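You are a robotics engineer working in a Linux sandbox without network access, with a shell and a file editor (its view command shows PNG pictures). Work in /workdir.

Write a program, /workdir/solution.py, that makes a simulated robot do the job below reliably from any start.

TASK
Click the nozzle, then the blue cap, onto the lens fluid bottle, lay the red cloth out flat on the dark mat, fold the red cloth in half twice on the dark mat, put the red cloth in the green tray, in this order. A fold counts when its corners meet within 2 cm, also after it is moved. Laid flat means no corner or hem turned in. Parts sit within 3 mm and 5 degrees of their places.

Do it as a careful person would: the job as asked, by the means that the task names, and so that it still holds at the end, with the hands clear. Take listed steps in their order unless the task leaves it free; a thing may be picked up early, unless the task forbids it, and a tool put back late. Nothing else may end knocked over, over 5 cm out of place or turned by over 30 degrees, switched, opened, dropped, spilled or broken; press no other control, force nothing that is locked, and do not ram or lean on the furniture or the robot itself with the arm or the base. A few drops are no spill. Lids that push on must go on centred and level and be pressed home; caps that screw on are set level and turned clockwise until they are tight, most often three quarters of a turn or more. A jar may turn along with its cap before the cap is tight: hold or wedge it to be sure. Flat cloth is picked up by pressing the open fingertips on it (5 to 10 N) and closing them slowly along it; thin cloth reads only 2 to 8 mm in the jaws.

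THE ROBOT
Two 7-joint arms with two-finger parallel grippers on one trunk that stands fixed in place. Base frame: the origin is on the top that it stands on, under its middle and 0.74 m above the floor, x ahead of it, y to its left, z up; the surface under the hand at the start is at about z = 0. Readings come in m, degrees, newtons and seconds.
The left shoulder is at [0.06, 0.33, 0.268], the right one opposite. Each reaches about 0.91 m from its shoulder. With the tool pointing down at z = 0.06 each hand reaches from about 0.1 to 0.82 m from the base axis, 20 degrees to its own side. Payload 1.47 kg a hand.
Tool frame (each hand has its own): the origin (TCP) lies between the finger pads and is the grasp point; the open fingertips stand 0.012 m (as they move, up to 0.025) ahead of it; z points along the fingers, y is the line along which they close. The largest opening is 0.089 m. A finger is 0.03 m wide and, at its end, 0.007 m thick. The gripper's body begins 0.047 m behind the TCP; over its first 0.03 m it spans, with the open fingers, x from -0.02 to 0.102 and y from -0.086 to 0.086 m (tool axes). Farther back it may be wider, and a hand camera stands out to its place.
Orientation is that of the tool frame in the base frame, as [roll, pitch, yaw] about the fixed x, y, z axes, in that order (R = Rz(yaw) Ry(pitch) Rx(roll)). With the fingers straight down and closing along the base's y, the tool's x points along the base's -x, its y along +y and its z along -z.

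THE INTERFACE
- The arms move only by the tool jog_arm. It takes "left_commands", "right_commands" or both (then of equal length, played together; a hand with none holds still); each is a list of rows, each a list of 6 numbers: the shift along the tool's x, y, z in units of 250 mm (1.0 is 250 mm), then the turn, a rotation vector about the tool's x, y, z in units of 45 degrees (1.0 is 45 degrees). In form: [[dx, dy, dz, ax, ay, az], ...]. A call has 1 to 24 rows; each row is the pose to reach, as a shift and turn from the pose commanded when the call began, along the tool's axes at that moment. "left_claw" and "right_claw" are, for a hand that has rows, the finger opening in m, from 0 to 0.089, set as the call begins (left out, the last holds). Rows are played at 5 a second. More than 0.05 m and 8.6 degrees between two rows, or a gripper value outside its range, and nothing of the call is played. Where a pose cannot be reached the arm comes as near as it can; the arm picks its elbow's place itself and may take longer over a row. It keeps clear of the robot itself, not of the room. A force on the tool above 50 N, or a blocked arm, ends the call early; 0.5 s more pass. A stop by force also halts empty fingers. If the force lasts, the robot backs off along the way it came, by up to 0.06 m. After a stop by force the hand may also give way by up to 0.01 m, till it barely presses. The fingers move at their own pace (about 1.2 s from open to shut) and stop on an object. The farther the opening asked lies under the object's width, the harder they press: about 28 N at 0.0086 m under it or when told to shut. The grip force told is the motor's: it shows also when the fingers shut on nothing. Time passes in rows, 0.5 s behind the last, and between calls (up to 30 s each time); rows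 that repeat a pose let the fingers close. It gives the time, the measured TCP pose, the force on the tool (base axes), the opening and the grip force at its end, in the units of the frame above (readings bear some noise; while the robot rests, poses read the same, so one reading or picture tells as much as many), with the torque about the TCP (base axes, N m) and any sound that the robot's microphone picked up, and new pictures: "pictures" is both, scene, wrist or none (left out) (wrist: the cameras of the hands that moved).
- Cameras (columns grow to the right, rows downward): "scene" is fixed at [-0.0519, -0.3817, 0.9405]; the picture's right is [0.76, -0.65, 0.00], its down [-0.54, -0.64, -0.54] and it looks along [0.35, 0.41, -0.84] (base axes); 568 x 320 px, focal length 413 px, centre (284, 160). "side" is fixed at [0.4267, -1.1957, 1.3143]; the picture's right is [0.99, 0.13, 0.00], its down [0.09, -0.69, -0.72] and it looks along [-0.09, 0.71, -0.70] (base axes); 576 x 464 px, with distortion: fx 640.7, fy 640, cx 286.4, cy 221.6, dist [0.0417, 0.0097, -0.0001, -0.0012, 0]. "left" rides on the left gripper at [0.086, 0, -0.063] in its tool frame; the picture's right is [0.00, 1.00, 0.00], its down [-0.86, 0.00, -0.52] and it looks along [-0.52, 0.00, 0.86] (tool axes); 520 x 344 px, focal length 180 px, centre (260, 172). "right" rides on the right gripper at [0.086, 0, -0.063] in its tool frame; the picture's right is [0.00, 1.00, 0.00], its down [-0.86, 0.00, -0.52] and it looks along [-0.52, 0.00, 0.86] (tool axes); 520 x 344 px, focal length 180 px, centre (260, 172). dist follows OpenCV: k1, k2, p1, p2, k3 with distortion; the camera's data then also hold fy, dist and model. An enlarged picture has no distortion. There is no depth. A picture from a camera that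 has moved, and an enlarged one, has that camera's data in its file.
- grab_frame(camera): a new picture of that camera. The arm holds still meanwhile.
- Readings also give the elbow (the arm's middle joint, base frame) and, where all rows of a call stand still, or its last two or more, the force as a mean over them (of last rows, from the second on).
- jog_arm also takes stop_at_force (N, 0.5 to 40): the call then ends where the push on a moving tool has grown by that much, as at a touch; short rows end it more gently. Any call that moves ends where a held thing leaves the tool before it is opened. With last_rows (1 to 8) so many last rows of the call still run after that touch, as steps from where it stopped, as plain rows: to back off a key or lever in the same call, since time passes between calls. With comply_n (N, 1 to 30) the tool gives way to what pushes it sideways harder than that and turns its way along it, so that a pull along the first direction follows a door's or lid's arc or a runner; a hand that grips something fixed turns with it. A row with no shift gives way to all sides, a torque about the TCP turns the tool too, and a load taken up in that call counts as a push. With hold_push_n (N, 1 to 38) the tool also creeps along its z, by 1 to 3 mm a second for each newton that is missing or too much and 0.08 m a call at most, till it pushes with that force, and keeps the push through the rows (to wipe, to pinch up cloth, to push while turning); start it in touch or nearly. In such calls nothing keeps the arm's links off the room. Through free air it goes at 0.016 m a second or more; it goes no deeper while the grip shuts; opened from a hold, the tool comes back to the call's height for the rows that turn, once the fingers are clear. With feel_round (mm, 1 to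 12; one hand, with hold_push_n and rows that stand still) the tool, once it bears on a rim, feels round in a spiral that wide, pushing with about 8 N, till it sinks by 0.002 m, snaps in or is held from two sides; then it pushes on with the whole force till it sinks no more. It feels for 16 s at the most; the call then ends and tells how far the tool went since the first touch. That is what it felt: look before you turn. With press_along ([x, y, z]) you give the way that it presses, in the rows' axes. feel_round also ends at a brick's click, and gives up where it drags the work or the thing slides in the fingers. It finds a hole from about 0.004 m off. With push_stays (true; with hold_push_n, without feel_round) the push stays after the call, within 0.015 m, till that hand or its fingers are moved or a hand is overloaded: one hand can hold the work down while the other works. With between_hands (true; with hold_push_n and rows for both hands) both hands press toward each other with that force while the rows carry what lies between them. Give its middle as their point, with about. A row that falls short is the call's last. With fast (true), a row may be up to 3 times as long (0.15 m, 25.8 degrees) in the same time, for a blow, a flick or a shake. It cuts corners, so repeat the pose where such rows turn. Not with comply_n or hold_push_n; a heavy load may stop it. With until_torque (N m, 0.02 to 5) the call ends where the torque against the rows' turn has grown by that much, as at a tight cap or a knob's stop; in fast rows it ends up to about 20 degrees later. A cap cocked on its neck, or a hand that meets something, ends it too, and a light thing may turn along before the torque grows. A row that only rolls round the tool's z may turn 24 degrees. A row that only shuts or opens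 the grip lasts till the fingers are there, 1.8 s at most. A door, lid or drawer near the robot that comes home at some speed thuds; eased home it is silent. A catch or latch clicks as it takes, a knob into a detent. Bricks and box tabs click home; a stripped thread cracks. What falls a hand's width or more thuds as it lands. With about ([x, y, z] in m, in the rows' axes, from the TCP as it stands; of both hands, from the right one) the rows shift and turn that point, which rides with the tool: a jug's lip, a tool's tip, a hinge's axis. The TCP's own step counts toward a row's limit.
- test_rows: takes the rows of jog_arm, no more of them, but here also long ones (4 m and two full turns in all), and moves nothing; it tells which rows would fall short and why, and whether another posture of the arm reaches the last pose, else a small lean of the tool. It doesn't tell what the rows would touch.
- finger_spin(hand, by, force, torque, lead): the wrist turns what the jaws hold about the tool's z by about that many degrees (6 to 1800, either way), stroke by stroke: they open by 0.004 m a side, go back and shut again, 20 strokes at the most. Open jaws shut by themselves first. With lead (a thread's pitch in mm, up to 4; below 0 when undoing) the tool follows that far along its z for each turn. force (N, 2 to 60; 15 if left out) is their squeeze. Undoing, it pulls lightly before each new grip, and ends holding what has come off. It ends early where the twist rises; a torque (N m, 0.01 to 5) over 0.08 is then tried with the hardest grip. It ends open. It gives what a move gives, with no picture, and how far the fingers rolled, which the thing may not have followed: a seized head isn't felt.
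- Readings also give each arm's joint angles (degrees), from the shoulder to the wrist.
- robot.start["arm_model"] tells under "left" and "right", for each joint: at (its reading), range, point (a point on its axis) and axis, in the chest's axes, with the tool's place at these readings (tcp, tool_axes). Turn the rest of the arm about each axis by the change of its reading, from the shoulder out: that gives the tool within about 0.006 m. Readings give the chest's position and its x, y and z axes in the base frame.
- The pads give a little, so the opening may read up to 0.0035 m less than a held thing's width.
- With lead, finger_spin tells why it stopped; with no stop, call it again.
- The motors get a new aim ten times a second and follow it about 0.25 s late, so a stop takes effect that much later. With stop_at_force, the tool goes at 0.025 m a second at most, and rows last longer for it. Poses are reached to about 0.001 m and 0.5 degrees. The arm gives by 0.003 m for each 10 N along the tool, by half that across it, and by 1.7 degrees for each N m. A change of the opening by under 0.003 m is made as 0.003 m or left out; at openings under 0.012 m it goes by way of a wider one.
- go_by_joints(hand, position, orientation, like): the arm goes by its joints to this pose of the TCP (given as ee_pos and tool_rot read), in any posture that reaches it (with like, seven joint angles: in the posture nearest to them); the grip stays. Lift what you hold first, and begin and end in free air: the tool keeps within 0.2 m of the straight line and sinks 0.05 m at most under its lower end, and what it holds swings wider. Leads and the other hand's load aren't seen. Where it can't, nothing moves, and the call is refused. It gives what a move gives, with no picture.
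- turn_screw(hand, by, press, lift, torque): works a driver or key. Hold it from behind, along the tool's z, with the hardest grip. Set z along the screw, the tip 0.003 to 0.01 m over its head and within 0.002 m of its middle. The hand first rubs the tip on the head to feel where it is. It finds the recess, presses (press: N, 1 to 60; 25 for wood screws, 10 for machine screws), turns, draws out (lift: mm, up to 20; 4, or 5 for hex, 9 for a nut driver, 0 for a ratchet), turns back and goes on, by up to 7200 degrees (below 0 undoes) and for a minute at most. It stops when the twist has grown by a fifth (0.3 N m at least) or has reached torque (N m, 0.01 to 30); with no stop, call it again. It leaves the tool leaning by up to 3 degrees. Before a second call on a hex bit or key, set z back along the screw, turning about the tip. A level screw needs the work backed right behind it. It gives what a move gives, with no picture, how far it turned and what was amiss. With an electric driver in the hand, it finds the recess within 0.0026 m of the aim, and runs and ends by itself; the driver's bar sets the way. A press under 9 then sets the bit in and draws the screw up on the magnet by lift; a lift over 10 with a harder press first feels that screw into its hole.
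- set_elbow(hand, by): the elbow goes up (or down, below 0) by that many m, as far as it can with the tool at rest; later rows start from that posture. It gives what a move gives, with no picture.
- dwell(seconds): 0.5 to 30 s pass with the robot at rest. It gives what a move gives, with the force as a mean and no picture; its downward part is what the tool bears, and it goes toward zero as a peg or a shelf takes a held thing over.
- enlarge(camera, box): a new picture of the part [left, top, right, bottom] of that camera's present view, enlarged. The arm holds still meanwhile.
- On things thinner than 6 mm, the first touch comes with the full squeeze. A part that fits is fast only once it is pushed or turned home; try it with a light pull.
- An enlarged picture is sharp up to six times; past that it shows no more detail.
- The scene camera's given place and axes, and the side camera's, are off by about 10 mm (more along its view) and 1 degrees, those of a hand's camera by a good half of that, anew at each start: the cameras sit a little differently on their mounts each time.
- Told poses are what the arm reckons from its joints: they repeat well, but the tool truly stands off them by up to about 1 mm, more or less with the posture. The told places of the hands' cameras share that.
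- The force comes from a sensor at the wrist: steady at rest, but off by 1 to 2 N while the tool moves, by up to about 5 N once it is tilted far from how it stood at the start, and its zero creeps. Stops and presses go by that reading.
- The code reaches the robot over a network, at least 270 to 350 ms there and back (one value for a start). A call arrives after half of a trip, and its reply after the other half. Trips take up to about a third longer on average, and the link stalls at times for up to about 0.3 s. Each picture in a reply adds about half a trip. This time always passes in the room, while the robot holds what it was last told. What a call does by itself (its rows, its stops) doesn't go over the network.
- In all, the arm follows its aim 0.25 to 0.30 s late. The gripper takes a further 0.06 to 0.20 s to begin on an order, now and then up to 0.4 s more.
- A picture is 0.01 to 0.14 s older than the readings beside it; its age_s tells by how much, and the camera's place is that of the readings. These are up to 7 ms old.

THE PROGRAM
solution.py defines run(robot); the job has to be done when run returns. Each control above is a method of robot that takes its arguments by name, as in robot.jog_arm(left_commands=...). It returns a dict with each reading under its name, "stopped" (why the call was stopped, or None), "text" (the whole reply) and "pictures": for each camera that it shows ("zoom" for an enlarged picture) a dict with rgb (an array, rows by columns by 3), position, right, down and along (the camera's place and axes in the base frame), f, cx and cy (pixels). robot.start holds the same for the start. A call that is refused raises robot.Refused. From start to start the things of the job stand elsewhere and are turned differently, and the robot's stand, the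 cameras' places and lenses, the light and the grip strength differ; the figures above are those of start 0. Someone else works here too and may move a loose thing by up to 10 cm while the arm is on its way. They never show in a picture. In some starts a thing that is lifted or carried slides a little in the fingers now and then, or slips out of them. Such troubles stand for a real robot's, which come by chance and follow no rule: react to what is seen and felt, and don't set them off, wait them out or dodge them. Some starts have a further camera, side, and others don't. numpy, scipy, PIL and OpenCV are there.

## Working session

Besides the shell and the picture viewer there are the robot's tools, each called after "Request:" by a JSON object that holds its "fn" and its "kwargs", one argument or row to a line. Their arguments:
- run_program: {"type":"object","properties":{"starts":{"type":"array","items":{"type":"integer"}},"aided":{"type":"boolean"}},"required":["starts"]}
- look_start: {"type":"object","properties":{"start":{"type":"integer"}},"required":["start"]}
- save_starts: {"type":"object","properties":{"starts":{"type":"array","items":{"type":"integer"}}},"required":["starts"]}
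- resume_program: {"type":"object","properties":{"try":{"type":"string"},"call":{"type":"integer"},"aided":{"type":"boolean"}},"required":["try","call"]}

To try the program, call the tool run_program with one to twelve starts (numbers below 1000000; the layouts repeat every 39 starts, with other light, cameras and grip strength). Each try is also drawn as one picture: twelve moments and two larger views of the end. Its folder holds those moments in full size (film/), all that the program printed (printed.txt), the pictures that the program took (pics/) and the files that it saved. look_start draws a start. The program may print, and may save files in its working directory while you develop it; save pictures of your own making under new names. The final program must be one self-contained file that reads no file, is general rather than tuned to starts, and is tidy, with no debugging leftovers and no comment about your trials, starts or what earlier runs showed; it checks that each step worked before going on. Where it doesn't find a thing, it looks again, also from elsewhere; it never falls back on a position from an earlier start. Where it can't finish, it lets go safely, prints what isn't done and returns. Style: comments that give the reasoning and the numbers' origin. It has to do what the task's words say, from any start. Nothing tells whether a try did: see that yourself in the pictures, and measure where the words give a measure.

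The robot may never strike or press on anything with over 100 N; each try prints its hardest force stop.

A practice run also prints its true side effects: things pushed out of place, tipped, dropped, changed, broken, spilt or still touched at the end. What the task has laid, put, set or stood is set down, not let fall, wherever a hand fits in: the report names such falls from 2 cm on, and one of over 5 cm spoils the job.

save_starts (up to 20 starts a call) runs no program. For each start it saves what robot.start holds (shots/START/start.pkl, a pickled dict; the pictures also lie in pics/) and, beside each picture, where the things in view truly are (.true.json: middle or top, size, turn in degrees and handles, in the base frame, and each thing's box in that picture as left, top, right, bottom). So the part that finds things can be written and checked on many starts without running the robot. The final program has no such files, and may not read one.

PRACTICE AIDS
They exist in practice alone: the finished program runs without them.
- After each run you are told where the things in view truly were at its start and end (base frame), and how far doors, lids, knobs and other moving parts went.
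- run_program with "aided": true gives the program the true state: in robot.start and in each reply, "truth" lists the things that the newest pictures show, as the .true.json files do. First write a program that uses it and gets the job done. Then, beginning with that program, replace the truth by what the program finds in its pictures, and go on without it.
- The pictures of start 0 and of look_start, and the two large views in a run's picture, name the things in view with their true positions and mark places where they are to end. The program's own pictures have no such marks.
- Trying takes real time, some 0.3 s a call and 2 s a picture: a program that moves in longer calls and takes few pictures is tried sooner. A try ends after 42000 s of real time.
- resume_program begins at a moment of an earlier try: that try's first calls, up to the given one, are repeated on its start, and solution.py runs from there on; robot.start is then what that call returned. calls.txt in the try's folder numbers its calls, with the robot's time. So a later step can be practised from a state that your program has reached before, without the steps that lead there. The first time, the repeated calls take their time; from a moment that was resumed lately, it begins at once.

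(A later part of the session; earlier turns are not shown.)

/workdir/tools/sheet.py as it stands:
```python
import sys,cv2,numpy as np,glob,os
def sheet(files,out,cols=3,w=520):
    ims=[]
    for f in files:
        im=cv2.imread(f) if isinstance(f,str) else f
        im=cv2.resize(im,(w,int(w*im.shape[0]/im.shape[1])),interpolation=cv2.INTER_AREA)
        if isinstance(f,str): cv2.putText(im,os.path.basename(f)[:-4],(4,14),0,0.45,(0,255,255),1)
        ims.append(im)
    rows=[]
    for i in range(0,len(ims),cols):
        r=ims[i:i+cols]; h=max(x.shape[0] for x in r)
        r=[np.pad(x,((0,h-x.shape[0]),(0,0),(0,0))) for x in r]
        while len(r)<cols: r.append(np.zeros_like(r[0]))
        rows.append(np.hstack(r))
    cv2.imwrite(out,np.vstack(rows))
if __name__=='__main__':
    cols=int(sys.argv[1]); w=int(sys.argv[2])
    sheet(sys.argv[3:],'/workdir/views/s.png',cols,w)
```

```bash
cd /workdir && cat dev/assemble.py
```

```text
def leaning(point, yaw, lean, in_tool=(0, 0, 0.021)):
    """The pose, its fingers leant toward the camera's side, that brings a point of the tool to `point`.

    The usual point lies between the pads, 4 mm behind the fingertips.
    """
    pose = Pose(point, point[2], yaw, heading(yaw) * lean)
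    p = pose.p - pose.R @ in_tool
    return pose.but(xy=p, z=p[2])


class Assembler:
    """Clicks the nozzle and the cap onto the bottle, with the right hand."""

    HAND = "right"
    LEANS = (0, -10, 10, -16, 16, -22, -28)     # close to its shoulder the arm can't point straight down
    FLATTEST = 68                               # leant further, the wrist would meet the table
    JAWS = 0.045                                # leaves 9 mm to each side of a part
    # Heights of a part's foot on the bottle: where it first bears, and where it sits once it has clicked.
    BEARS, SEAT = {NOZZLE: 0.073, CAP: 0.080}, {NOZZLE: 0.066, CAP: 0.078}

    def __init__(self, bench):
        self.bench, self.room = bench, bench.room
        self.bottle, self.loose = BOTTLE, [NOZZLE, CAP]
        self.axes = {part.name: UP for part in (BOTTLE, NOZZLE, CAP)}
        self.heap, self.snaps = np.zeros((0, 4)), 0

    def zoom(self, picture, part, foot, spare):
        """An enlarged picture of the place of a part."""
        reach = part.radius + spare
        box = np.asarray(foot) + list(itertools.product((-reach, reach), (-reach, reach), (0, part.height)))
        return self.bench.close_up(self.HAND, picture, box, 0)

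    def recognise(self, part, picture, xy):
        """Look closely for a part near xy; if it is there, note its place and its axis."""
        if not picture.shows(picture.project((*xy, 0)), 10):
            return False
        close = self.zoom(picture, part, (*xy, 0), 0.018)
        sight = part.find(close, xy, 0.012)
        saw(self, part, "find", close, sight)  #DEV
        # The white bottle shows less of an edge than the small parts, in glare or against its own shadow.
        if sight.share < (0.8 if part in self.loose else 0.58):
            return False
        axis, waist = sight.axis, sight.foot + part.rim / 2 * sight.axis
        if part is CAP:
            # Its outline is the same either way round; only an end that faces the camera tells.
            facing = axis @ unit(close.position - waist)
            if abs(facing) > 0.35:
                axis = axis * np.sign(facing) * (-1 if part.is_open(close, waist, axis * np.sign(facing)) else 1)
            elif axis @ self.axes[part.name] < 0:
                axis = -axis
        self.room.things[part.name], self.axes[part.name] = waist[:2], axis
        return True

    def locate(self, part):
        """Find a part from high over the table, from one viewpoint after another."""
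        last = [self.room.things[part.name]] if part.name in self.room.things else []
        views = [xy + (0.04, 0.02) for xy in last] + [(0.27, -0.1), (0.19, -0.17), (0.2, 0.06), (0.42, -0.2),
                                                      (0.3, -0.33), (0.42, 0.1), (0.35, 0.25), (0.27, -0.1)]
        for count, xy in enumerate(views):
            picture = self.bench.look(self.HAND, xy, 0.36, arm_azimuth(self.HAND, xy) - 15 * (count % 3))
            for spot in ([] if count else last) + spot_part(picture, part, self.room.mat)[:3]:
                if self.recognise(part, picture, spot):
                    return self.note_cloth(picture, spot)
        raise Failed(f"the {part.name} is nowhere in sight")

    def note_cloth(self, picture, around):
        """Cover the crumpled cloth near a place with balls; it lies up to 55 mm high."""
        shape, balls = find_cloth(picture, around, 0.2, 0.003, 0.015), []
        if shape is not None:
            for xy in shape.plan.place(np.argwhere(shape.mask[::3, ::3])[:, ::-1] * 3):
                radius = np.clip(shape.depth(xy), 0.002, 0.028)
                balls.append([*xy, radius, radius])
        self.heap = np.reshape(balls, (-1, 4))

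    def clearance(self, pose, spared):
        """The least room that the arm has at this pose and over it, with all but one part in its way."""
        things = [self.room.rim(), self.heap]
        for part in [self.bottle, *self.loose]:
            if part is not spared:
                things.append(post(self.room.things[part.name], part.height, part.radius))
        pads = np.array(list(itertools.product((-0.008, 0.008), np.array([-1, 1]) * (self.JAWS / 2 + 0.005), (0.016, 0.0, -0.02))))
        fingers = np.c_[pose.p + pads @ pose.R.T, 0.008 + 0.2 * (0.016 - pads[:, 2])]
        return min(self.room.arm_room(self.HAND, pose), self.room.arm_room(self.HAND, pose.but(z=0.16)),
                   gap(np.vstack([fingers, body(self.HAND, pose)[1:]]), np.vstack(things)))

    def stance(self, point, lean, spared, turns=range(-150, 151, 10), **how):
        """(room, pose) for the turn of the wrist that leaves the most room at a point."""
        poses = [leaning(point, arm_azimuth(self.HAND, point) + turn, lean, **how) for turn in turns]
        rooms = [min(self.clearance(pose, spared), 0.02) - abs(turn) / 20000 for pose, turn in zip(poses, turns)]
        return max(rooms), poses[int(np.argmax(rooms))]

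    def plan(self, part):
        """Poses for the part's place on the table and on the bottle; their lean is the same, so it stays upright."""
        options = []
        for lean in self.LEANS:
            # The fingertips stay 5 to 8 mm over the part's foot, clear of what it goes onto.
            z = (0.009 if part is NOZZLE else 0.012) + abs(lean) / 8000
            (a, grip), (b, seat) = (self.stance((*self.room.things[thing.name], foot + z), lean, thing)
                                    for thing, foot in ((part, 0), (self.bottle, self.BEARS[part])))
            options.append((min(a, b, 0.006) - abs(lean) / 10000, grip, seat))
            if options[-1][0] > 0.005:
                break
        room, grip, seat = max(options, key=lambda option: option[0])
        LOG("PLAN %.3f" % room, grip.p, round(grip.yaw), grip.lean, seat.p, round(seat.yaw))  #DEV
        return grip, seat

    def centre_on(self, part, pose, z):
        """Hover over a part until it is seen twice at the same place; returns the pose shifted onto it, or None.

        The camera then stands alike to every part, so what error its mount still has cancels out.
        """
        axis = self.axes[part.name]
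        for count in range(4):
            known = self.room.things[part.name]
            self.bench.move({self.HAND: pose.but(z=z)}, speed=0.15, rest=2)
            if not self.recognise(part, self.bench.picture(self.HAND), known) or self.axes[part.name] @ axis < 0.96:
                return None
            shift = self.room.things[part.name] - known
            pose = pose.but(xy=pose.xy + shift)
            if count and np.linalg.norm(shift) < 0.0015:
                return pose
        return None

    def settle(self, pose):
        """Go to a pose, and take out the millimetre by which the arm may miss it."""
        bench = self.bench
        if bench.move({self.HAND: pose}, speed=0.1, rest=2, stop_at_force=8):
            bench.shift([self.HAND], pose.xy - bench.measured(self.HAND).xy, rest=1)
            return True
        return False

    def holds(self, part):
        return abs(self.bench.opening(self.HAND) - 2 * part.radius + 0.001) < 0.004

    def let_go(self):
        self.bench.stay([self.HAND], claw=self.JAWS)
        self.bench.move({self.HAND: self.bench.aim[self.HAND].but(z=0.165)}, speed=0.12)

    def grasp(self, part, grip):
        """Close the jaws on a part on the table; returns the pose in which that was done, or None."""
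        self.bench.go(self.HAND, grip.but(z=CLEAR))
        self.bench.stay([self.HAND], claw=self.JAWS)
        grip = self.centre_on(part, grip, 0.13)
        if grip is not None and self.settle(grip):
            self.bench.stay([self.HAND], claw=0.0)
            if self.holds(part):
                return grip
        return self.let_go()

    def put_down(self, pose):
        """Carry what is held over to this pose, lower it till it touches, and let go."""
        bench = self.bench
        bench.move({self.HAND: [bench.aim[self.HAND].but(z=0.16), pose.but(z=0.16)]}, speed=0.15)
        if bench.move({self.HAND: pose.but(z=pose.z + 0.012)}, stop_at_force=6):
            bench.move({self.HAND: pose.but(z=pose.z - 0.01)}, speed=0.008, stop_at_force=3)
        self.let_go()

    def stand_up(self, part):
        """Take a fallen part across its axis, tip it toward upright, and set it down on the empty mat. True if taken.

        The hand can tip it by some 95 degrees, and within 35 of upright it drops onto its foot. So a cap
        that is upside down is first laid on its side, and a part in a tight place is only moved.
        """
        xy, axis = self.room.things[part.name], self.axes[part.name]
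        tilt = np.degrees(np.arccos(axis[2]))
        needed, options = 90 if tilt > 170 else tilt, []
        for way in range(0, 360, 30) if tilt > 170 else (0, 180):
            for lean in range(-25, 26, 5):
                # The lower corner of the fingertips comes to 2 mm over the table.
                z = 0.002 + 0.0035 + (0.011 + 0.008 * (lean < 0)) * np.sin(np.radians(abs(lean)))
                grip = leaning((*xy, max(z, 0.009)), wrist_yaw(self.HAND, xy, azimuth(axis) + way), lean, (-0.004, 0, 0.0215))
                turn = min(needed, self.FLATTEST - lean)
                turn = turn if needed - turn < 35 and (way == 0 or tilt > 170) else 0
                options.append((min(self.clearance(grip, part), 0.002) + (turn - abs(lean) / 2) / 20000, grip, lean + turn, turn))
        room, grip, lean, turn = max(options, key=lambda option: option[0])
        # Leant this far, the hand has to point across the arm's way, or the wrist would sink to the table.
        places = self.room.mat.middle + list(itertools.product((0.06, 0.0), (-0.15, -0.08, 0)))
        spare, down = max((self.stance((*place, 0.012), lean, part, (-110, -90, -70, 70, 90, 110)) for place in places),
                          key=lambda option: option[0])
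        LOG("STAND", round(tilt), room, grip.p, round(grip.yaw), lean, turn, spare, down.p, round(down.yaw))  #DEV
        if self.grasp(part, grip) is None:
            return False
        over = down.but(z=0.16, lean=(0, 0))
        self.bench.move({self.HAND: [grip.but(z=0.16), within_reach(self.HAND, over)]}, speed=0.15)
        if self.holds(part):
            self.put_down(down)
            self.room.things[part.name] = (down.p + down.R @ (0, 0, 0.021))[:2]
            self.axes[part.name] = down.R @ grip.R.T @ axis
        check(self, "stood")  #DEV
        self.bench.move({self.HAND: within_reach(self.HAND, self.bench.aim[self.HAND].but(z=CLEAR, lean=(0, 0)))})
        return True

    def held_at(self, part, foot_in_tool, depths=(0,)):
        """Where in the tool's frame the camera sees the held part's foot."""
        pose = self.bench.measured(self.HAND)
        expected = pose.p + pose.R @ foot_in_tool
        close = self.zoom(self.bench.picture(self.HAND), part, expected, 0.008)
        ray = unit(expected - close.position)
        sight = max((part.match(close, expected + ray * depth, 0.008) for depth in depths), key=lambda sight: sight.score)
        saw(self, part, "held", close, sight)  #DEV
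        return pose.R.T @ (sight.foot - pose.p)

    def bear_on(self, pose, slack):
        """Lower the hand till it meets something; returns how far over the pose's height that is."""
        bench = self.bench
        if self.settle(pose.but(z=pose.z + 0.02)):
            aim = bench.aim[self.HAND]
            # The touch alone makes the arm sag outward by 0.7 mm.
            aim = aim.but(xy=aim.xy - 0.0007 * heading(arm_azimuth(self.HAND, aim.xy)))
            bench.move({self.HAND: aim.but(z=pose.z - slack)}, speed=0.012, stop_at_force=3)
            bench.aim[self.HAND] = aim.but(z=bench.aim[self.HAND].z)
        return bench.aim[self.HAND].z - pose.z

    def push(self, most, travel):
        """Push straight down in small steps, till a snap, a force or a travel is reached; then ease off.

        Under load the arm sags outward by 0.17 mm a newton, which would tip the part and drag the bottle.
        So each step aims inward by what is to come, and by what the last one has shown.
        """
        bench, hand, step = self.bench, self.HAND, 0.0012
        first, aim, snaps = bench.measured(hand), bench.aim[hand], bench.snaps
        unloaded, zero = aim, bench.force(hand)
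        for _ in range(24):
            now, force = bench.measured(hand), bench.force(hand) - zero
            # The arm gives by 0.3 mm a newton; if it lags by much more, it is at the end of a joint.
            lag = unloaded.z - aim.z - (first.z - now.z) - 0.0003 * force[2]
            if bench.snaps > snaps or force[2] > most or now.z < first.z - travel or lag > 0.005:
                break
            # Sideways it gives by half as much.
            sag = now.xy - 0.00015 * force[:2] - first.xy
            aim = aim.but(xy=aim.xy - sag - heading(arm_azimuth(hand, aim.xy)) * 0.5 * step, z=aim.z - step)
            if not bench.play({hand: [aim]}):
                break
        lowest = bench.measured(hand).z
        bench.play({hand: [unloaded.but(z=lowest + 0.0003)] * 2})
        bench.aim[hand] = bench.measured(hand)
        return lowest

    def put_on(self, part, grip, seat):
        """Take the part from the table and push it onto the bottle. True if it was left there."""
        grip = self.grasp(part, grip)
        if grip is None:
            return False
        # The jaws have centred the part between them, so where it is seen sideways is the camera's error.
        # That near, its error in depth shows too.
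        seen = self.held_at(part, grip.R.T @ ((*self.room.things[part.name], 0) - grip.p), np.arange(-2, 3) * 0.003)
        high = seat.z + 0.05
        self.bench.move({self.HAND: [grip.but(z=high), seat.but(z=high)]}, speed=0.15)
        drop(self, part)  #DEV
        seat = self.centre_on(self.bottle, seat, high) if self.holds(part) else None
        if seat is not None and dist(self.held_at(part, seen), seen) < 0.0015:
            over = self.bear_on(seat.but(xy=seat.xy - seat.R[:2, 1] * seen[1]), 0.006)
            check(self, "bears %.4f" % over)  #DEV
            if self.holds(part) and -0.005 < over < 0.008:
                # Beyond some 25 N the part slides in the pads.
                self.push(22, over + 0.009)
                check(self, "pushed")  #DEV
                self.let_go()
                return True
        if self.holds(part):
            self.put_down(grip)
        else:
            self.let_go()
        return False

    def press_home(self, part):
        """Feel how far over its seat the part is; unless it has clicked home, press harder than any click needs.

        On the nozzle the fingertips stand to both sides of the spout's step; on the cap they are shut.
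        """
        bench, hand, xy = self.bench, self.HAND, self.room.things["bottle"]
        stances = ((*self.stance((*xy, self.BEARS[NOZZLE] + 0.009), lean, self.bottle), lean) for lean in self.LEANS)
        _, pose, lean = max(stances, key=lambda stance: min(stance[0], 0.006) - abs(stance[2]) / 10000)
        # A leaning hand presses with the lower corner of its fingertips.
        pose = leaning((*xy, self.SEAT[part] + part.profile[2, 0]), pose.yaw, lean, (-0.013 * np.sign(lean), 0, FINGERTIP))
        bench.move({hand: pose.but(z=0.165)}, speed=0.15, claw=self.JAWS)
        pose = self.centre_on(self.bottle.carrying(part, self.SEAT[part]), pose, 0.165)
        if pose is None:
            return None
        bench.stay([hand], claw=0.021 if part is NOZZLE else 0.0)
        over = self.bear_on(pose, 0.004)
        check(self, "top %.4f" % over)  #DEV
        if -0.0025 < over < 0.015 and (over > 0.0015 or bench.snaps == self.snaps):
            if part is NOZZLE:
                # Nearer to the step, the fingertips can't slide off the skirt's edge.
                bench.stay([hand], claw=0.0165)
            over = self.push(39, over + 0.003) + 0.0007 - pose.z
            check(self, "pressed %.4f" % over)  #DEV
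        self.let_go()
        return over

    def secure(self, part, grip, seat):
        """Press the part till it has clicked and sits at its height; one that has jammed is taken off again."""
        over = None
        for _ in range(3):
            over = self.press_home(part)
            if over is None:
                self.locate(self.bottle)
            elif over < -0.0025 or (over < 0.0025 and self.bench.snaps > self.snaps):
                break
        if over is not None and over > 0.0025:
            place = self.room.things["bottle"] - seat.R[:2, 2] * 0.021
            self.bench.move({self.HAND: seat.but(xy=place, z=0.165)}, speed=0.15)
            if self.settle(seat.but(xy=place)):
                self.bench.stay([self.HAND], claw=0.0)
            self.put_down(grip) if self.holds(part) else self.let_go()
        return over is not None and abs(over) < 0.0025

    def fit(self, part):
        """Click one part onto the bottle."""
        for _ in range(20):
            for thing in (self.bottle, *self.loose[::-1]):
                self.locate(thing)
            if self.axes[part.name][2] < 0.9:
                # The view from near by may correct how the part lies, which asks for another grip.
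                any(self.axes[part.name][2] > 0.9 or self.stand_up(part) for _ in range(3))
                continue
            self.snaps = self.bench.snaps
            poses = self.plan(part)
            if self.put_on(part, *poses) and self.secure(part, *poses):
                self.bottle = self.bottle.carrying(part, self.SEAT[part])
                self.loose.remove(part)
                del self.room.things[part.name]
                return
        raise Failed(f"the {part.name} would not click onto the bottle")
```

```bash
cd /workdir && sed -n '41,56p;68,82p;120,150p' runs/037_start24/log.txt | cut -c1-150; python3 tools/sheet.py 3 520 runs/039_start9/pics/0{15,17,19}_right.png 2>/dev/null || ls runs/039_start9/pics | head -30
```

```text
CHECK bears 0.0005 snaps 0 B [ 0.246 -0.057] 0 ([1.0, -1.0, 88.0], 0) ([-154.0, -24.0, 10.0], 0)
  #55 jog_arm t87.0 real93 {} | r n1 [0.2474, -0.0574, 0.1033] F[0.5, 0.7, 2.0] w0.0267 g27.8 J[28, -16, 29, 155, 12, 40, -9] 
  #56 jog_arm t88.1 real94 {} | r n1 [0.2472, -0.0574, 0.1031] F[-0.2, -0.1, 4.7] w0.0267 g27.7 J[28, -16, 29, 155, 12, 40, -9] 
  #57 jog_arm t89.3 real96 {} | r n1 [0.2472, -0.0574, 0.103] F[-0.3, 0.2, 6.7] w0.0267 g27.6 J[28, -16, 29, 155, 12, 40, -9] 
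  #58 jog_arm t90.4 real97 {} | r n1 [0.2473, -0.0571, 0.1027] F[-0.7, -0.2, 8.8] w0.0267 g28.3 J[28, -16, 29, 155, 12, 40, -9] 
  #59 jog_arm t91.4 real98 {} | r n1 [0.2477, -0.0567, 0.102] F[-1.3, -0.7, 10.3] w0.0267 g27.9 J[28, -16, 29, 155, 12, 40, -9] 
  #60 jog_arm t92.5 real99 {} | r n1 [0.2478, -0.0568, 0.1019] F[-2.4, 1.4, 12.7] w0.0267 g28.9 J[28, -16, 29, 155, 12, 40, -9] 
  #61 jog_arm t93.5 real100 {} | r n1 [0.2477, -0.0568, 0.1019] F[-0.2, 0.9, 13.9] w0.0267 g27.7 J[28, -16, 29, 155, 12, 39, -9] 
  #62 jog_arm t94.7 real101 {} | r n1 [0.2476, -0.0569, 0.1018] F[0.3, 1.9, 15.1] w0.0267 g27.9 J[28, -17, 29, 155, 12, 39, -9] 
  #63 jog_arm t95.8 real102 {} | r n1 [0.2476, -0.0569, 0.1017] F[-0.5, 0.8, 17.7] w0.0267 g27.8 J[28, -17, 29, 156, 12, 39, -9] 
  #64 jog_arm t96.9 real104 {} | r n1 [0.2475, -0.0568, 0.1012] F[-0.7, 0.3, 19.1] w0.0267 g28.2 J[28, -16, 29, 156, 12, 39, -9] 
  #65 jog_arm t98.0 real105 {} | r n1 [0.2472, -0.0568, 0.0997] F[0.3, 3.4, 18.0] w0.0267 g27.7 J[28, -16, 29, 156, 12, 38, -9] 
  #66 jog_arm t99.0 real106 {} | r n1 [0.2471, -0.0568, 0.0994] F[-0.2, 1.8, 20.9] w0.0267 g27.5 J[28, -16, 29, 156, 12, 38, -9] 
  #67 jog_arm t100.1 real108 {} | r n1 [0.2471, -0.057, 0.0993] F[-1.3, 4.4, 20.6] w0.0267 g28.0 J[28, -16, 29, 156, 12, 38, -9] 
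  #68 jog_arm t101.4 real109 {} | r n2 [0.2471, -0.0573, 0.0992] F[-0.5, -0.1, 0.3] w0.0267 g27.7 J[28, -16, 29, 155, 12, 40, -9] 
CHECK pushed snaps 0 B [ 0.246 -0.058] 0 ([0.0, -1.0, 84.0], 6) ([-154.0, -23.0, 10.0], 0)
CHECK top 0.0046 snaps 0 B [ 0.246 -0.058] 0 ([0.0, -1.0, 84.0], 6) ([-154.0, -23.0, 10.0], 0)
  #84 jog_arm t121.3 real126 {'right_claw': 0.0165} | r n1 [0.2466, -0.0571, 0.1086] F[0.3, -0.3, 1.6] w0.0164 g0.1 J[28, -18, 28, 155, 13, 41, -10] 
  #85 jog_arm t122.3 real127 {} | r n1 [0.2467, -0.0573, 0.1084] F[0.6, -0.2, 3.7] w0.0164 g0.8 J[28, -18, 28, 155, 13, 41, -10] 
  #86 jog_arm t123.4 real128 {} | r n1 [0.2465, -0.0568, 0.1083] F[0.7, -1.2, 6.4] w0.0164 g0.6 J[28, -18, 28, 155, 13, 41, -10] 
  #87 jog_arm t124.5 real130 {} | r n1 [0.2468, -0.0573, 0.1081] F[0.9, -0.9, 7.8] w0.0164 g1.0 J[28, -18, 28, 155, 13, 41, -10] 
  #88 jog_arm t125.5 real131 {} | r n1 [0.2466, -0.0572, 0.1081] F[2.4, -0.5, 9.4] w0.0164 g1.0 J[28, -18, 28, 155, 13, 41, -10] 
  #89 jog_arm t126.5 real132 {} | r n1 [0.2471, -0.0572, 0.108] F[0.9, 0.2, 11.1] w0.0164 g0.7 J[28, -18, 28, 155, 13, 40, -10] 
  #90 jog_arm t127.6 real133 {} | r n1 [0.2469, -0.057, 0.1078] F[2.7, -0.2, 12.8] w0.0164 g1.3 J[29, -18, 28, 155, 13, 40, -10] 
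  #91 jog_arm t128.7 real134 {} | r n1 [0.2468, -0.0569, 0.1077] F[3.4, 0.6, 14.1] w0.0164 g1.1 J[29, -18, 28, 156, 13, 40, -10] 
  #92 jog_arm t129.7 real136 {} | r n1 [0.2469, -0.057, 0.1075] F[2.6, 2.6, 15.4] w0.0164 g0.1 J[29, -18, 28, 156, 13, 40, -10] 
  #93 jog_arm t130.7 real137 {} | r n1 [0.2469, -0.057, 0.1075] F[1.2, 1.5, 18.5] w0.0164 g0.2 J[29, -18, 28, 156, 13, 40, -10] 
  #94 jog_arm t131.8 real138 {} | r n1 [0.2465, -0.0568, 0.1073] F[2.4, -0.4, 20.5] w0.0167 g1.4 J[29, -18, 28, 156, 13, 40, -10] 
  #95 jog_arm t133.1 real139 {} | r n2 [0.2461, -0.058, 0.108] F[-0.7, -0.1, 1.7] w0.0161 g0.0 J[28, -18, 28, 155, 13, 41, -10] 
CHECK pressed 0.0044 snaps 0 B [ 0.245 -0.059] 0 ([0.0, 0.0, 84.0], 2) ([-153.0, -22.0, 10.0], 0)
  #97 jog_arm t135.3 real142 {'right_claw': 0.045} | r n1 [0.2462, -0.058, 0.1079] F[-0.2, 0.3, 0.0] w0.045 g0.1 J[28, -18, 28, 155, 13, 41, -10] 
CHECK top 0.0038 snaps 0 B [ 0.244 -0.059] 0 ([0.0, 0.0, 84.0], 0) ([-152.0, -22.0, 10.0], 0)
  #140 jog_arm t187.3 real194 {'right_claw': 0.0165} | r n1 [0.2442, -0.0585, 0.1077] F[0.0, 0.2, 0.3] w0.0161 g4.6 J[29, -18, 28, 155, 12, 41, -9] 
  #141 jog_arm t188.4 real195 {} | r n1 [0.2445, -0.0584, 0.1076] F[0.2, -0.4, 2.3] w0.0161 g4.7 J[29, -18, 28, 155, 12, 41, -9] 
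  #142 jog_arm t189.5 real196 {} | r n1 [0.2444, -0.0585, 0.1075] F[0.8, 0.8, 5.6] w0.0161 g4.2 J[29, -18, 28, 155, 13, 41, -9] 
  #143 jog_arm t190.5 real198 {} | r n1 [0.2444, -0.0585, 0.1075] F[-0.1, -0.1, 7.9] w0.0161 g4.5 J[29, -18, 28, 155, 13, 41, -9] 
  #144 jog_arm t191.6 real199 {} | r n1 [0.2444, -0.0586, 0.1074] F[0.4, 0.7, 9.6] w0.0161 g4.8 J[29, -18, 28, 155, 13, 41, -9] 
  #145 jog_arm t192.6 real201 {} | r n1 [0.2444, -0.0586, 0.1074] F[-0.4, -0.2, 12.2] w0.0161 g4.9 J[29, -18, 28, 155, 13, 41, -9] 
  #146 jog_arm t193.7 real203 {} | r n1 [0.2443, -0.0586, 0.1073] F[2.6, -0.6, 13.5] w0.0161 g4.5 J[29, -18, 28, 156, 13, 41, -9] 
  #147 jog_arm t194.7 real205 {} | r n1 [0.2443, -0.0586, 0.1073] F[0.0, -0.1, 15.9] w0.0161 g4.4 J[29, -18, 28, 156, 13, 41, -9] 
  #148 jog_arm t195.8 real206 {} | r n1 [0.2442, -0.0587, 0.1072] F[0.4, 0.9, 17.4] w0.0161 g4.4 J[29, -18, 28, 156, 13, 40, -10] 
  #149 jog_arm t196.9 real208 {} | r n1 [0.2442, -0.0587, 0.1072] F[-0.1, -0.2, 19.8] w0.0161 g5.1 J[29, -18, 28, 156, 13, 40, -10] 
  #150 jog_arm t197.9 real210 {} | r n1 [0.2441, -0.0587, 0.1069] F[1.8, -1.7, 23.6] w0.0161 g5.1 J[29, -18, 28, 156, 13, 40, -9] 
  #151 jog_arm t199.0 real211 {} | r n1 [0.2441, -0.0587, 0.1068] F[-1.1, -1.1, 26.1] w0.0161 g5.4 J[29, -18, 28, 156, 13, 40, -9] 
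  #152 jog_arm t200.1 real213 {} | r n1 [0.2441, -0.0587, 0.1066] F[-0.6, -0.6, 27.4] w0.0161 g4.9 J[29, -18, 28, 156, 13, 40, -10] 
  #153 jog_arm t201.3 real214 {} | r n2 [0.2441, -0.0587, 0.107] F[-0.6, -0.6, 1.8] w0.0161 g4.2 J[29, -18, 28, 155, 12, 41, -9] 
CHECK pressed 0.0037 snaps 0 B [ 0.243 -0.06 ] 1 ([0.0, 1.0, 84.0], 0) ([-151.0, -21.0, 10.0], 0)
  #155 jog_arm t203.5 real217 {'right_claw': 0.045} | r n1 [0.2442, -0.0587, 0.107] F[0.0, 0.0, 0.1] w0.0456 g0.0 J[29, -18, 28, 155, 12, 41, -9] 
  #156 jog_arm t205.0 real218 {} | r n3 [0.2439, -0.0589, 0.1648] F[-0.1, 0.1, -0.4] w0.0456 g0.0 J[30, -26, 25, 150, 13, 54, -11] 
  #157 jog_arm t206.1 real218 {} | r n1 [0.2449, -0.0579, 0.1645] F[-0.2, 0.2, -0.2] w0.0456 g0.0 J[30, -25, 25, 150, 13, 54, -10] 
  #158 jog_arm t209.8 real221 {'stop_at_force': 8} | r n6 [0.2447, -0.0581, 0.1033] F[-0.6, 0.3, 0.0] w0.0456 g0.1 J[29, -17, 28, 155, 12, 40, -9] 
  #159 jog_arm t211.1 real222 {} | r n2 [0.2444, -0.0581, 0.1023] F[-0.4, 0.2, -0.1] w0.0456 g0.0 J[29, -17, 28, 155, 12, 40, -9] 
  #160 jog_arm t212.7 real224 {'right_claw': 0.0} | r n1 [0.2454, -0.0586, 0.1023] F[-0.6, 0.5, -0.1] w0.0267 g28.1 J[29, -17, 28, 155, 12, 40, -9] 
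  #161 jog_arm t215.0 real227 {} | r n7 [0.322, -0.1674, 0.1593] F[-0.2, 0.4, -1.5] w0.0267 g27.4 J[22, -28, 10, 155, 6, 52, -34] 
  #162 jog_arm t218.7 real233 {'stop_at_force': 6} | r n3 [0.3227, -0.1669, 0.1026] F[-1.0, 0.6, 0.3] w0.0267 g27.9 J[22, -20, 10, 159, 6, 40, -34] st
  #163 jog_arm t220.1 real234 {'right_claw': 0.045} | r n1 [0.3227, -0.1669, 0.1025] F[-0.5, 0.1, -0.3] w0.0443 g0.0 J[22, -20, 10, 159, 6, 40, -34] 
  #164 jog_arm t221.6 real235 {} | r n3 [0.3222, -0.1675, 0.1648] F[-0.4, 0.7, -0.4] w0.0443 g0.1 J[22, -28, 9, 154, 6, 54, -34] 
  #165 jog_arm t223.2 real237 {'right_claw': 0.089} | r n1 [0.3228, -0.1672, 0.1999] F[-0.2, -0.1, -0.3] w0.0887 g0.1 J[22, -31, 9, 150, 5, 61, -35] 
  #166 go_by_joints t224.9 real238 {'hand': 'right'} | r n0 [0.2432, -0.091, 0.2769] F[-0.4, 0.2, -0.1] w0.0887 g0.1 J[51, -49, 1, 152, 1, 62, -1] 
SAW 15 bottle find z0.36 share 0.11 0.10 err [-78.6 121.9   0. ] axis 0 0 true 0
SAW 16 bottle find z0.36 share 0.83 0.45 err [-0.9  0.4  0. ] axis 0 0 true 0
  #170 go_by_joints t228.1 real242 {'hand': 'right'} | r n0 [0.1151, -0.1244, 0.2775] F[-0.5, -0.2, -0.2] w0.0887 g0.0 J[74, -73, 1, 160, 1, 77, -1] 
000_left.json
000_left.png
000_right.json
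000_right.png
000_scene.json
000_scene.png
000_side.json
000_side.png
004_right.json
004_right.png
006_right.json
006_right.png
009_right.json
009_right.png
013_left.json
013_left.png
015_left.json
015_left.png
018_left.json
018_left.png
023_right.json
023_right.png
027_right.json
027_right.png
029_right.json
029_right.png
032_right.json
032_right.png
034_right.json
034_right.png
```

```bash
cd /workdir && python3 - <<'EOF'
import re,glob
for d in sorted(glob.glob('runs/037_start*')):
    F=[];out=[]
    for l in open(d+'/log.txt'):
        if l.startswith('STAGE assembled'): break
        if l.startswith(('CHECK bears','CHECK top')): F=[]
        m=re.search(r'\| r n1 .*?F\[[^,]*, [^,]*, ([^\]]*)\]',l)
        if m: F.append(round(float(m.group(1))))
        if m and 'snap' in l: F[-1]='S'
        if l.startswith(('CHECK pushed','CHECK pressed')): out.append(l.split()[1][:4]+':'+','.join(map(str,F)))
    print(d[9:],' | '.join(out))
EOF
python3 tools/sheet.py 3 520 runs/039_start9/pics/01{3,5,8}_left.png runs/039_start9/pics/02{3,7,9}_right.png
```

```text
start1 push:2,4,6,8,9,12,11,14,15,16 | pres:0,2,4,6,10,12,13,15,17,18,20,22 | pres:0,2,5,8,11,14,15,17,18,20,S | push:2,5,7,11,12,14,16,18,20,S
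start10 push:3,4,8,9,12,13,16,18,22,23 | pres:0,1,4,5,6,8,11,13,14,16,18,18,22,22,26 | pres:0,2,4,6,9,11,14,16,18,12,18,S | push:2,5,7,11,13,14,17,18,18,20,22,20,24 | pres:2,5,7,9,13,14,16,18,20,21,23 | pres:3,5,7,11,12,14,16,18,19,21 | pres:2,5,7,10,13,14,16,18,20,21
start13 push:2,4,7,9,11,12,14,16,16,18,17,19,S | push:3,4,6,9,11,14,16,18,21,S
start15 push:1,2,8,10,12,15,11,15,17,14,S | push:2,4,6,8,11,12,14,16,S
start17 push:2,5,6,8,7,10,11,13,14,16,17,19,15 | pres:1,4,6,8,9,11,S | push:0,0,0,2,5,6,7,9,12,13,14,16,17,S
start20 push:2,4,7,10,11,10,12,13,12,S | push:2,0,0,2,5,7,10,12,12,14,S
start24 push:2,5,7,9,10,13,14,15,18,19,18,21,21 | pres:2,4,6,8,9,11,13,14,15,18,20 | pres:0,2,5,10,10,14,16,18,19,21,23,25,26 | pres:0,2,6,8,10,12,14,16,17,20,24,26,27
start27 push:3,5,8,8,9,11,12,14,11,S | push:2,5,6,11,12,S
start31 push:2,4,6,9,9,13,13,15,16,18,20,22 | pres:1,3,4,7,12,15,16,18,20,22,S | push:2,5,7,10,12,S
start5 push:2,5,7,10,10,10,11,14,15,13,S | push:3,4,6,10,10,11,15,17,19,21,22 | pres:2,4,6,8,10,14,15,16,18,20 | pres:2,4,7,8,12,14,15,16,18,21 | pres:2,4,7,9,12,13,15,16,18
start6 push:3,4,6,9,11,13,15,15,16,18,20,22,24 | pres:1,3,5,8,10,14,16,17,20,22,S | push:0,0,0,2,5,7,9,11,13,14,S
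start8 push:2,4,6,9,10,12,14,17,16,18,19,21,23,23 | pres:1,3,5,8,10,11,11,15,16,18,20,21 | pres:0,2,6,7,10,15,17,18,20,22,24,26,27 | pres:0,2,5,7,9,11,16,18,19,22,23,S | push:2,4,10,10,12,14,16,18,20,22,21 | pres:2,5,7,11,13,13,15,18,19,21,22 | pres:2,5,7,11,13,13,15,18,19,21 | pres:2,5,7,10,12,14,15,18,19,20
```

View /workdir/views/s.png

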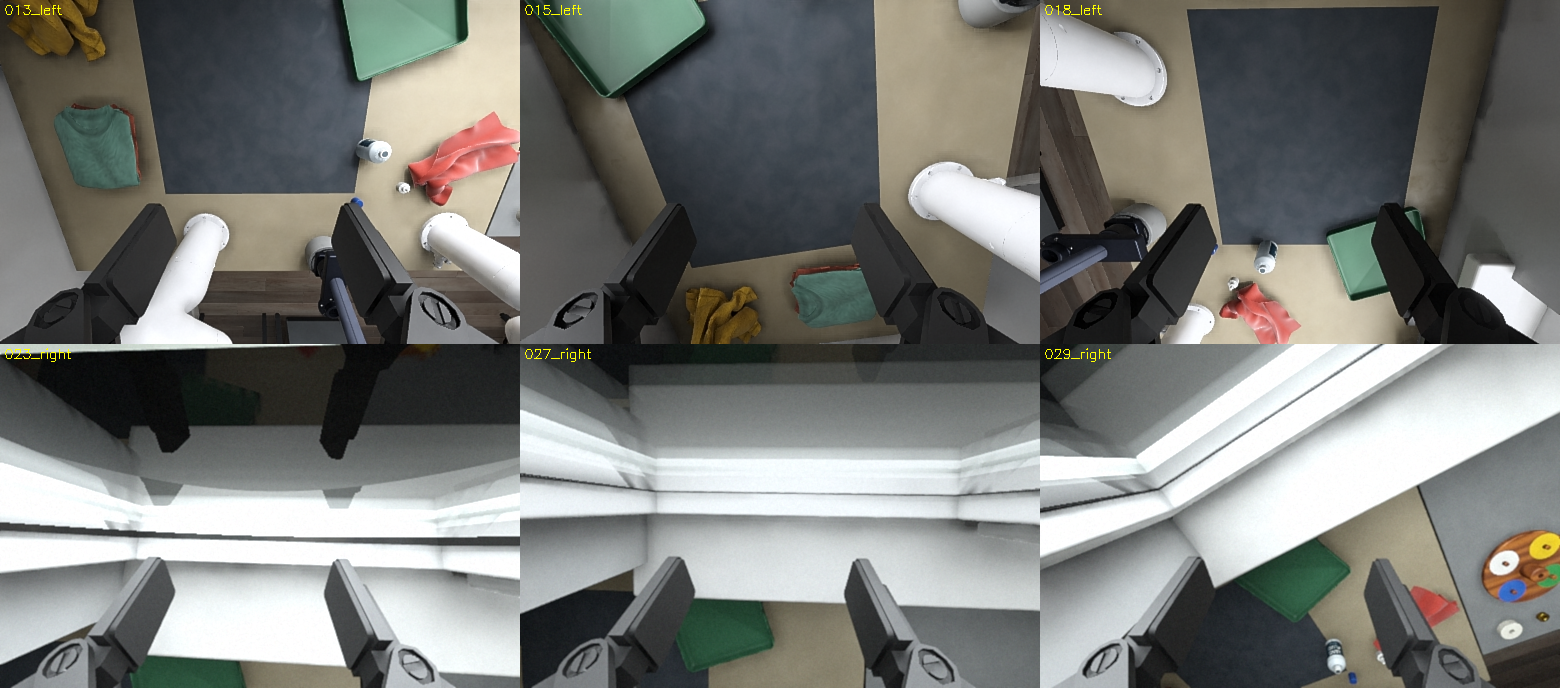

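```bash
cd /workdir && grep -E "^(CALIB|TRAY|EXC)" runs/039_start9/log.txt | cut -c1-330; grep -h "^CALIB" runs/03[79]_start*/log.txt | awk '{print $2,$3,$4,$5,$6,$7}' | cut -c1-70; cat dev/things.py | sed -n '1,40p'; cat tools/common.py
```

```text
CALIB 0.07143120675501252 [0.8298 0.0996] [1.2978 0.6627] {'left': array([-0.0044, -0.0051,  0.0042,  0.0038,  0.0061,  0.0105]), 'right': array([-0.002 , -0.0033, -0.009 ,  0.0036,  0.0014,  0.0048])}
TRAY [ 0.5851 -0.0966] 19.358993530273438 [0.2299 0.2284] ([0.584, -0.097, 0.011], -70.0, 0)
EXC Failed('the red cloth is nowhere in sight')
0.10420982649205435 [0.356 0.2297] [0.4497 0.4998] {'left':
0.08084022923540601 [0.3549 0.2298] [0.45 0.4998] {'left':
0.16862579784849174 [0.355 0.2293] [0.4452 0.4943] {'left':
0.1210095117742398 [0.3553 0.1294] [0.4501 0.4998] {'left':
0.10762970778355196 [0.353 0.232] [0.4536 0.5044] {'left':
0.09005611332056995 [0.3538 0.23 ] [0.45 0.5003]
0.09611008285063072 [0.3554 0.2296] [0.4486 0.4976] {'left':
0.08894337560019672 [0.355 0.2313] [0.4492 0.4995] {'left':
0.09876918872700458 [0.4031 0.1798] [0.4485 0.4985] {'left':
0.10316439308811942 [0.4045 0.1802] [0.4482 0.4989] {'left':
0.09573077622994575 [0.4054 0.0802] [0.4499 0.4998] {'left':
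0.09558960969353747 [0.4053 0.1797] [0.45 0.4999] {'left':
0.10743347442279472 [0.3559 0.2294] [0.4492 0.4991] {'left':
0.0712853816360246 [0.3549 0.2296] [0.4494 0.4992] {'left':
0.10368508097217055 [0.4039 0.2304] [0.4484 0.498 ]
0.0820090141081926 [0.4057 0.1803] [0.4493 0.4993] {'left':
0.1210095117742398 [0.3553 0.1294] [0.4501 0.4998] {'left':
0.08454764442338458 [0.4052 0.2296] [0.4489 0.4988] {'left':
0.10564679441518354 [0.3539 0.2301] [0.4501 0.5005] {'left':
0.11761430818001757 [0.4056 0.2289] [0.4506 0.4999] {'left':
0.08557557514568526 [0.404 0.1799] [0.4481 0.4985] {'left':
0.09801125623862816 [0.4048 0.1806] [0.4487 0.4989] {'left':
0.09338814647640448 [0.356 0.1798] [0.4494 0.4997] {'left':
0.07143120675501252 [0.8298 0.0996] [1.2978 0.6627] {'left':

UP = np.array([0.0, 0.0, 1.0])
Sight = collections.namedtuple("Sight", "score share foot axis")


def tilted(tilt, toward):
    return np.array([*heading(toward) * np.sin(np.radians(tilt)), np.cos(np.radians(tilt))])


class Part:
    """A small round part: (height, radius) pairs up its side, and the tilts in which it can lie after a fall."""

    def __init__(self, name, profile, lies=()):
        self.name, self.profile, self.lies = name, np.array(profile), lies
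        self.radius, self.height = self.profile[:, 1].max(), self.profile[-1, 0]
        self.rim = self.profile[self.profile[:, 1] == self.radius][-1, 0]

    def carrying(self, other, seat):
        """This part with another on it, whose foot is at the height `seat`."""
        return Part(self.name, [*self.profile[self.profile[:, 0] < seat], *other.profile + (seat, 0)])

    def resting(self, xy, axis=UP):
        """The foot's place when the part rests on the table with this axis, the middle of its widest piece over xy."""
        lowest = np.min(self.profile @ (axis[2], -np.hypot(*axis[:2])))
        return np.array([*(xy - self.rim / 2 * axis[:2]), 0.0 if axis[2] == 1 else -lowest])

    def ring(self, foot, axis, height, radius):
        a = unit(np.cross(axis, (0.3, 0.9, 0.2)))
        return foot + height * axis + radius * heading(np.arange(0, 360, 8)).T @ [a, np.cross(axis, a)]

    def silhouette(self, picture, foot, axis=UP):
        """Pixels on the part's outline, with its foot and axis so, and the outward direction at each."""
        rings = np.array([picture.project(self.ring(foot, axis, *step)) for step in self.profile])
        low = rings.min(axis=(0, 1))
        scale = 300 / np.ptp(rings, axis=(0, 1)).max()
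        canvas = np.zeros((310, 310), np.uint8)
        for pair in zip(rings, rings[1:]):
            cv2.fillConvexPoly(canvas, cv2.convexHull(np.rint((np.vstack(pair) - low) * scale + 4).astype(np.int32)), 1)
        line = ndimage.gaussian_filter1d(outline(canvas), 2, axis=0, mode="wrap")
        along = (np.roll(line, -2, axis=0) - np.roll(line, 2, axis=0))[::8]
import json,glob,os,pickle,sys,numpy as np,cv2
def load(*parts):
    g={}
    exec(''.join(open(f'/workdir/dev/{p}.py').read() for p in parts),g); return g
def truth(s):
    T={}
    for f in glob.glob(f'/workdir/shots/{int(s)%39}/pics/*.true.json'):
        for q in json.load(open(f))['things']: T.setdefault(q['name'],q)
    return T
def pic(f):
    d=json.load(open(f[:-4]+'.json')); d={k:(np.array(v) if isinstance(v,list) else v) for k,v in d.items()}; d['rgb']=cv2.imread(f)[:,:,::-1].copy(); return d
def surveys():
    for d in sorted(glob.glob('/workdir/runs/0[123]*')):
        if not os.path.exists(d+'/calib.pkl'): continue
        fs=[f for f in sorted(glob.glob(d+'/pics/0*_right.png')) if not os.path.basename(f).startswith('000')][:3]
        if len(fs)==3: yield d,int(d.split('start')[-1]),pickle.load(open(d+'/calib.pkl','rb'))[:4],fs
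```

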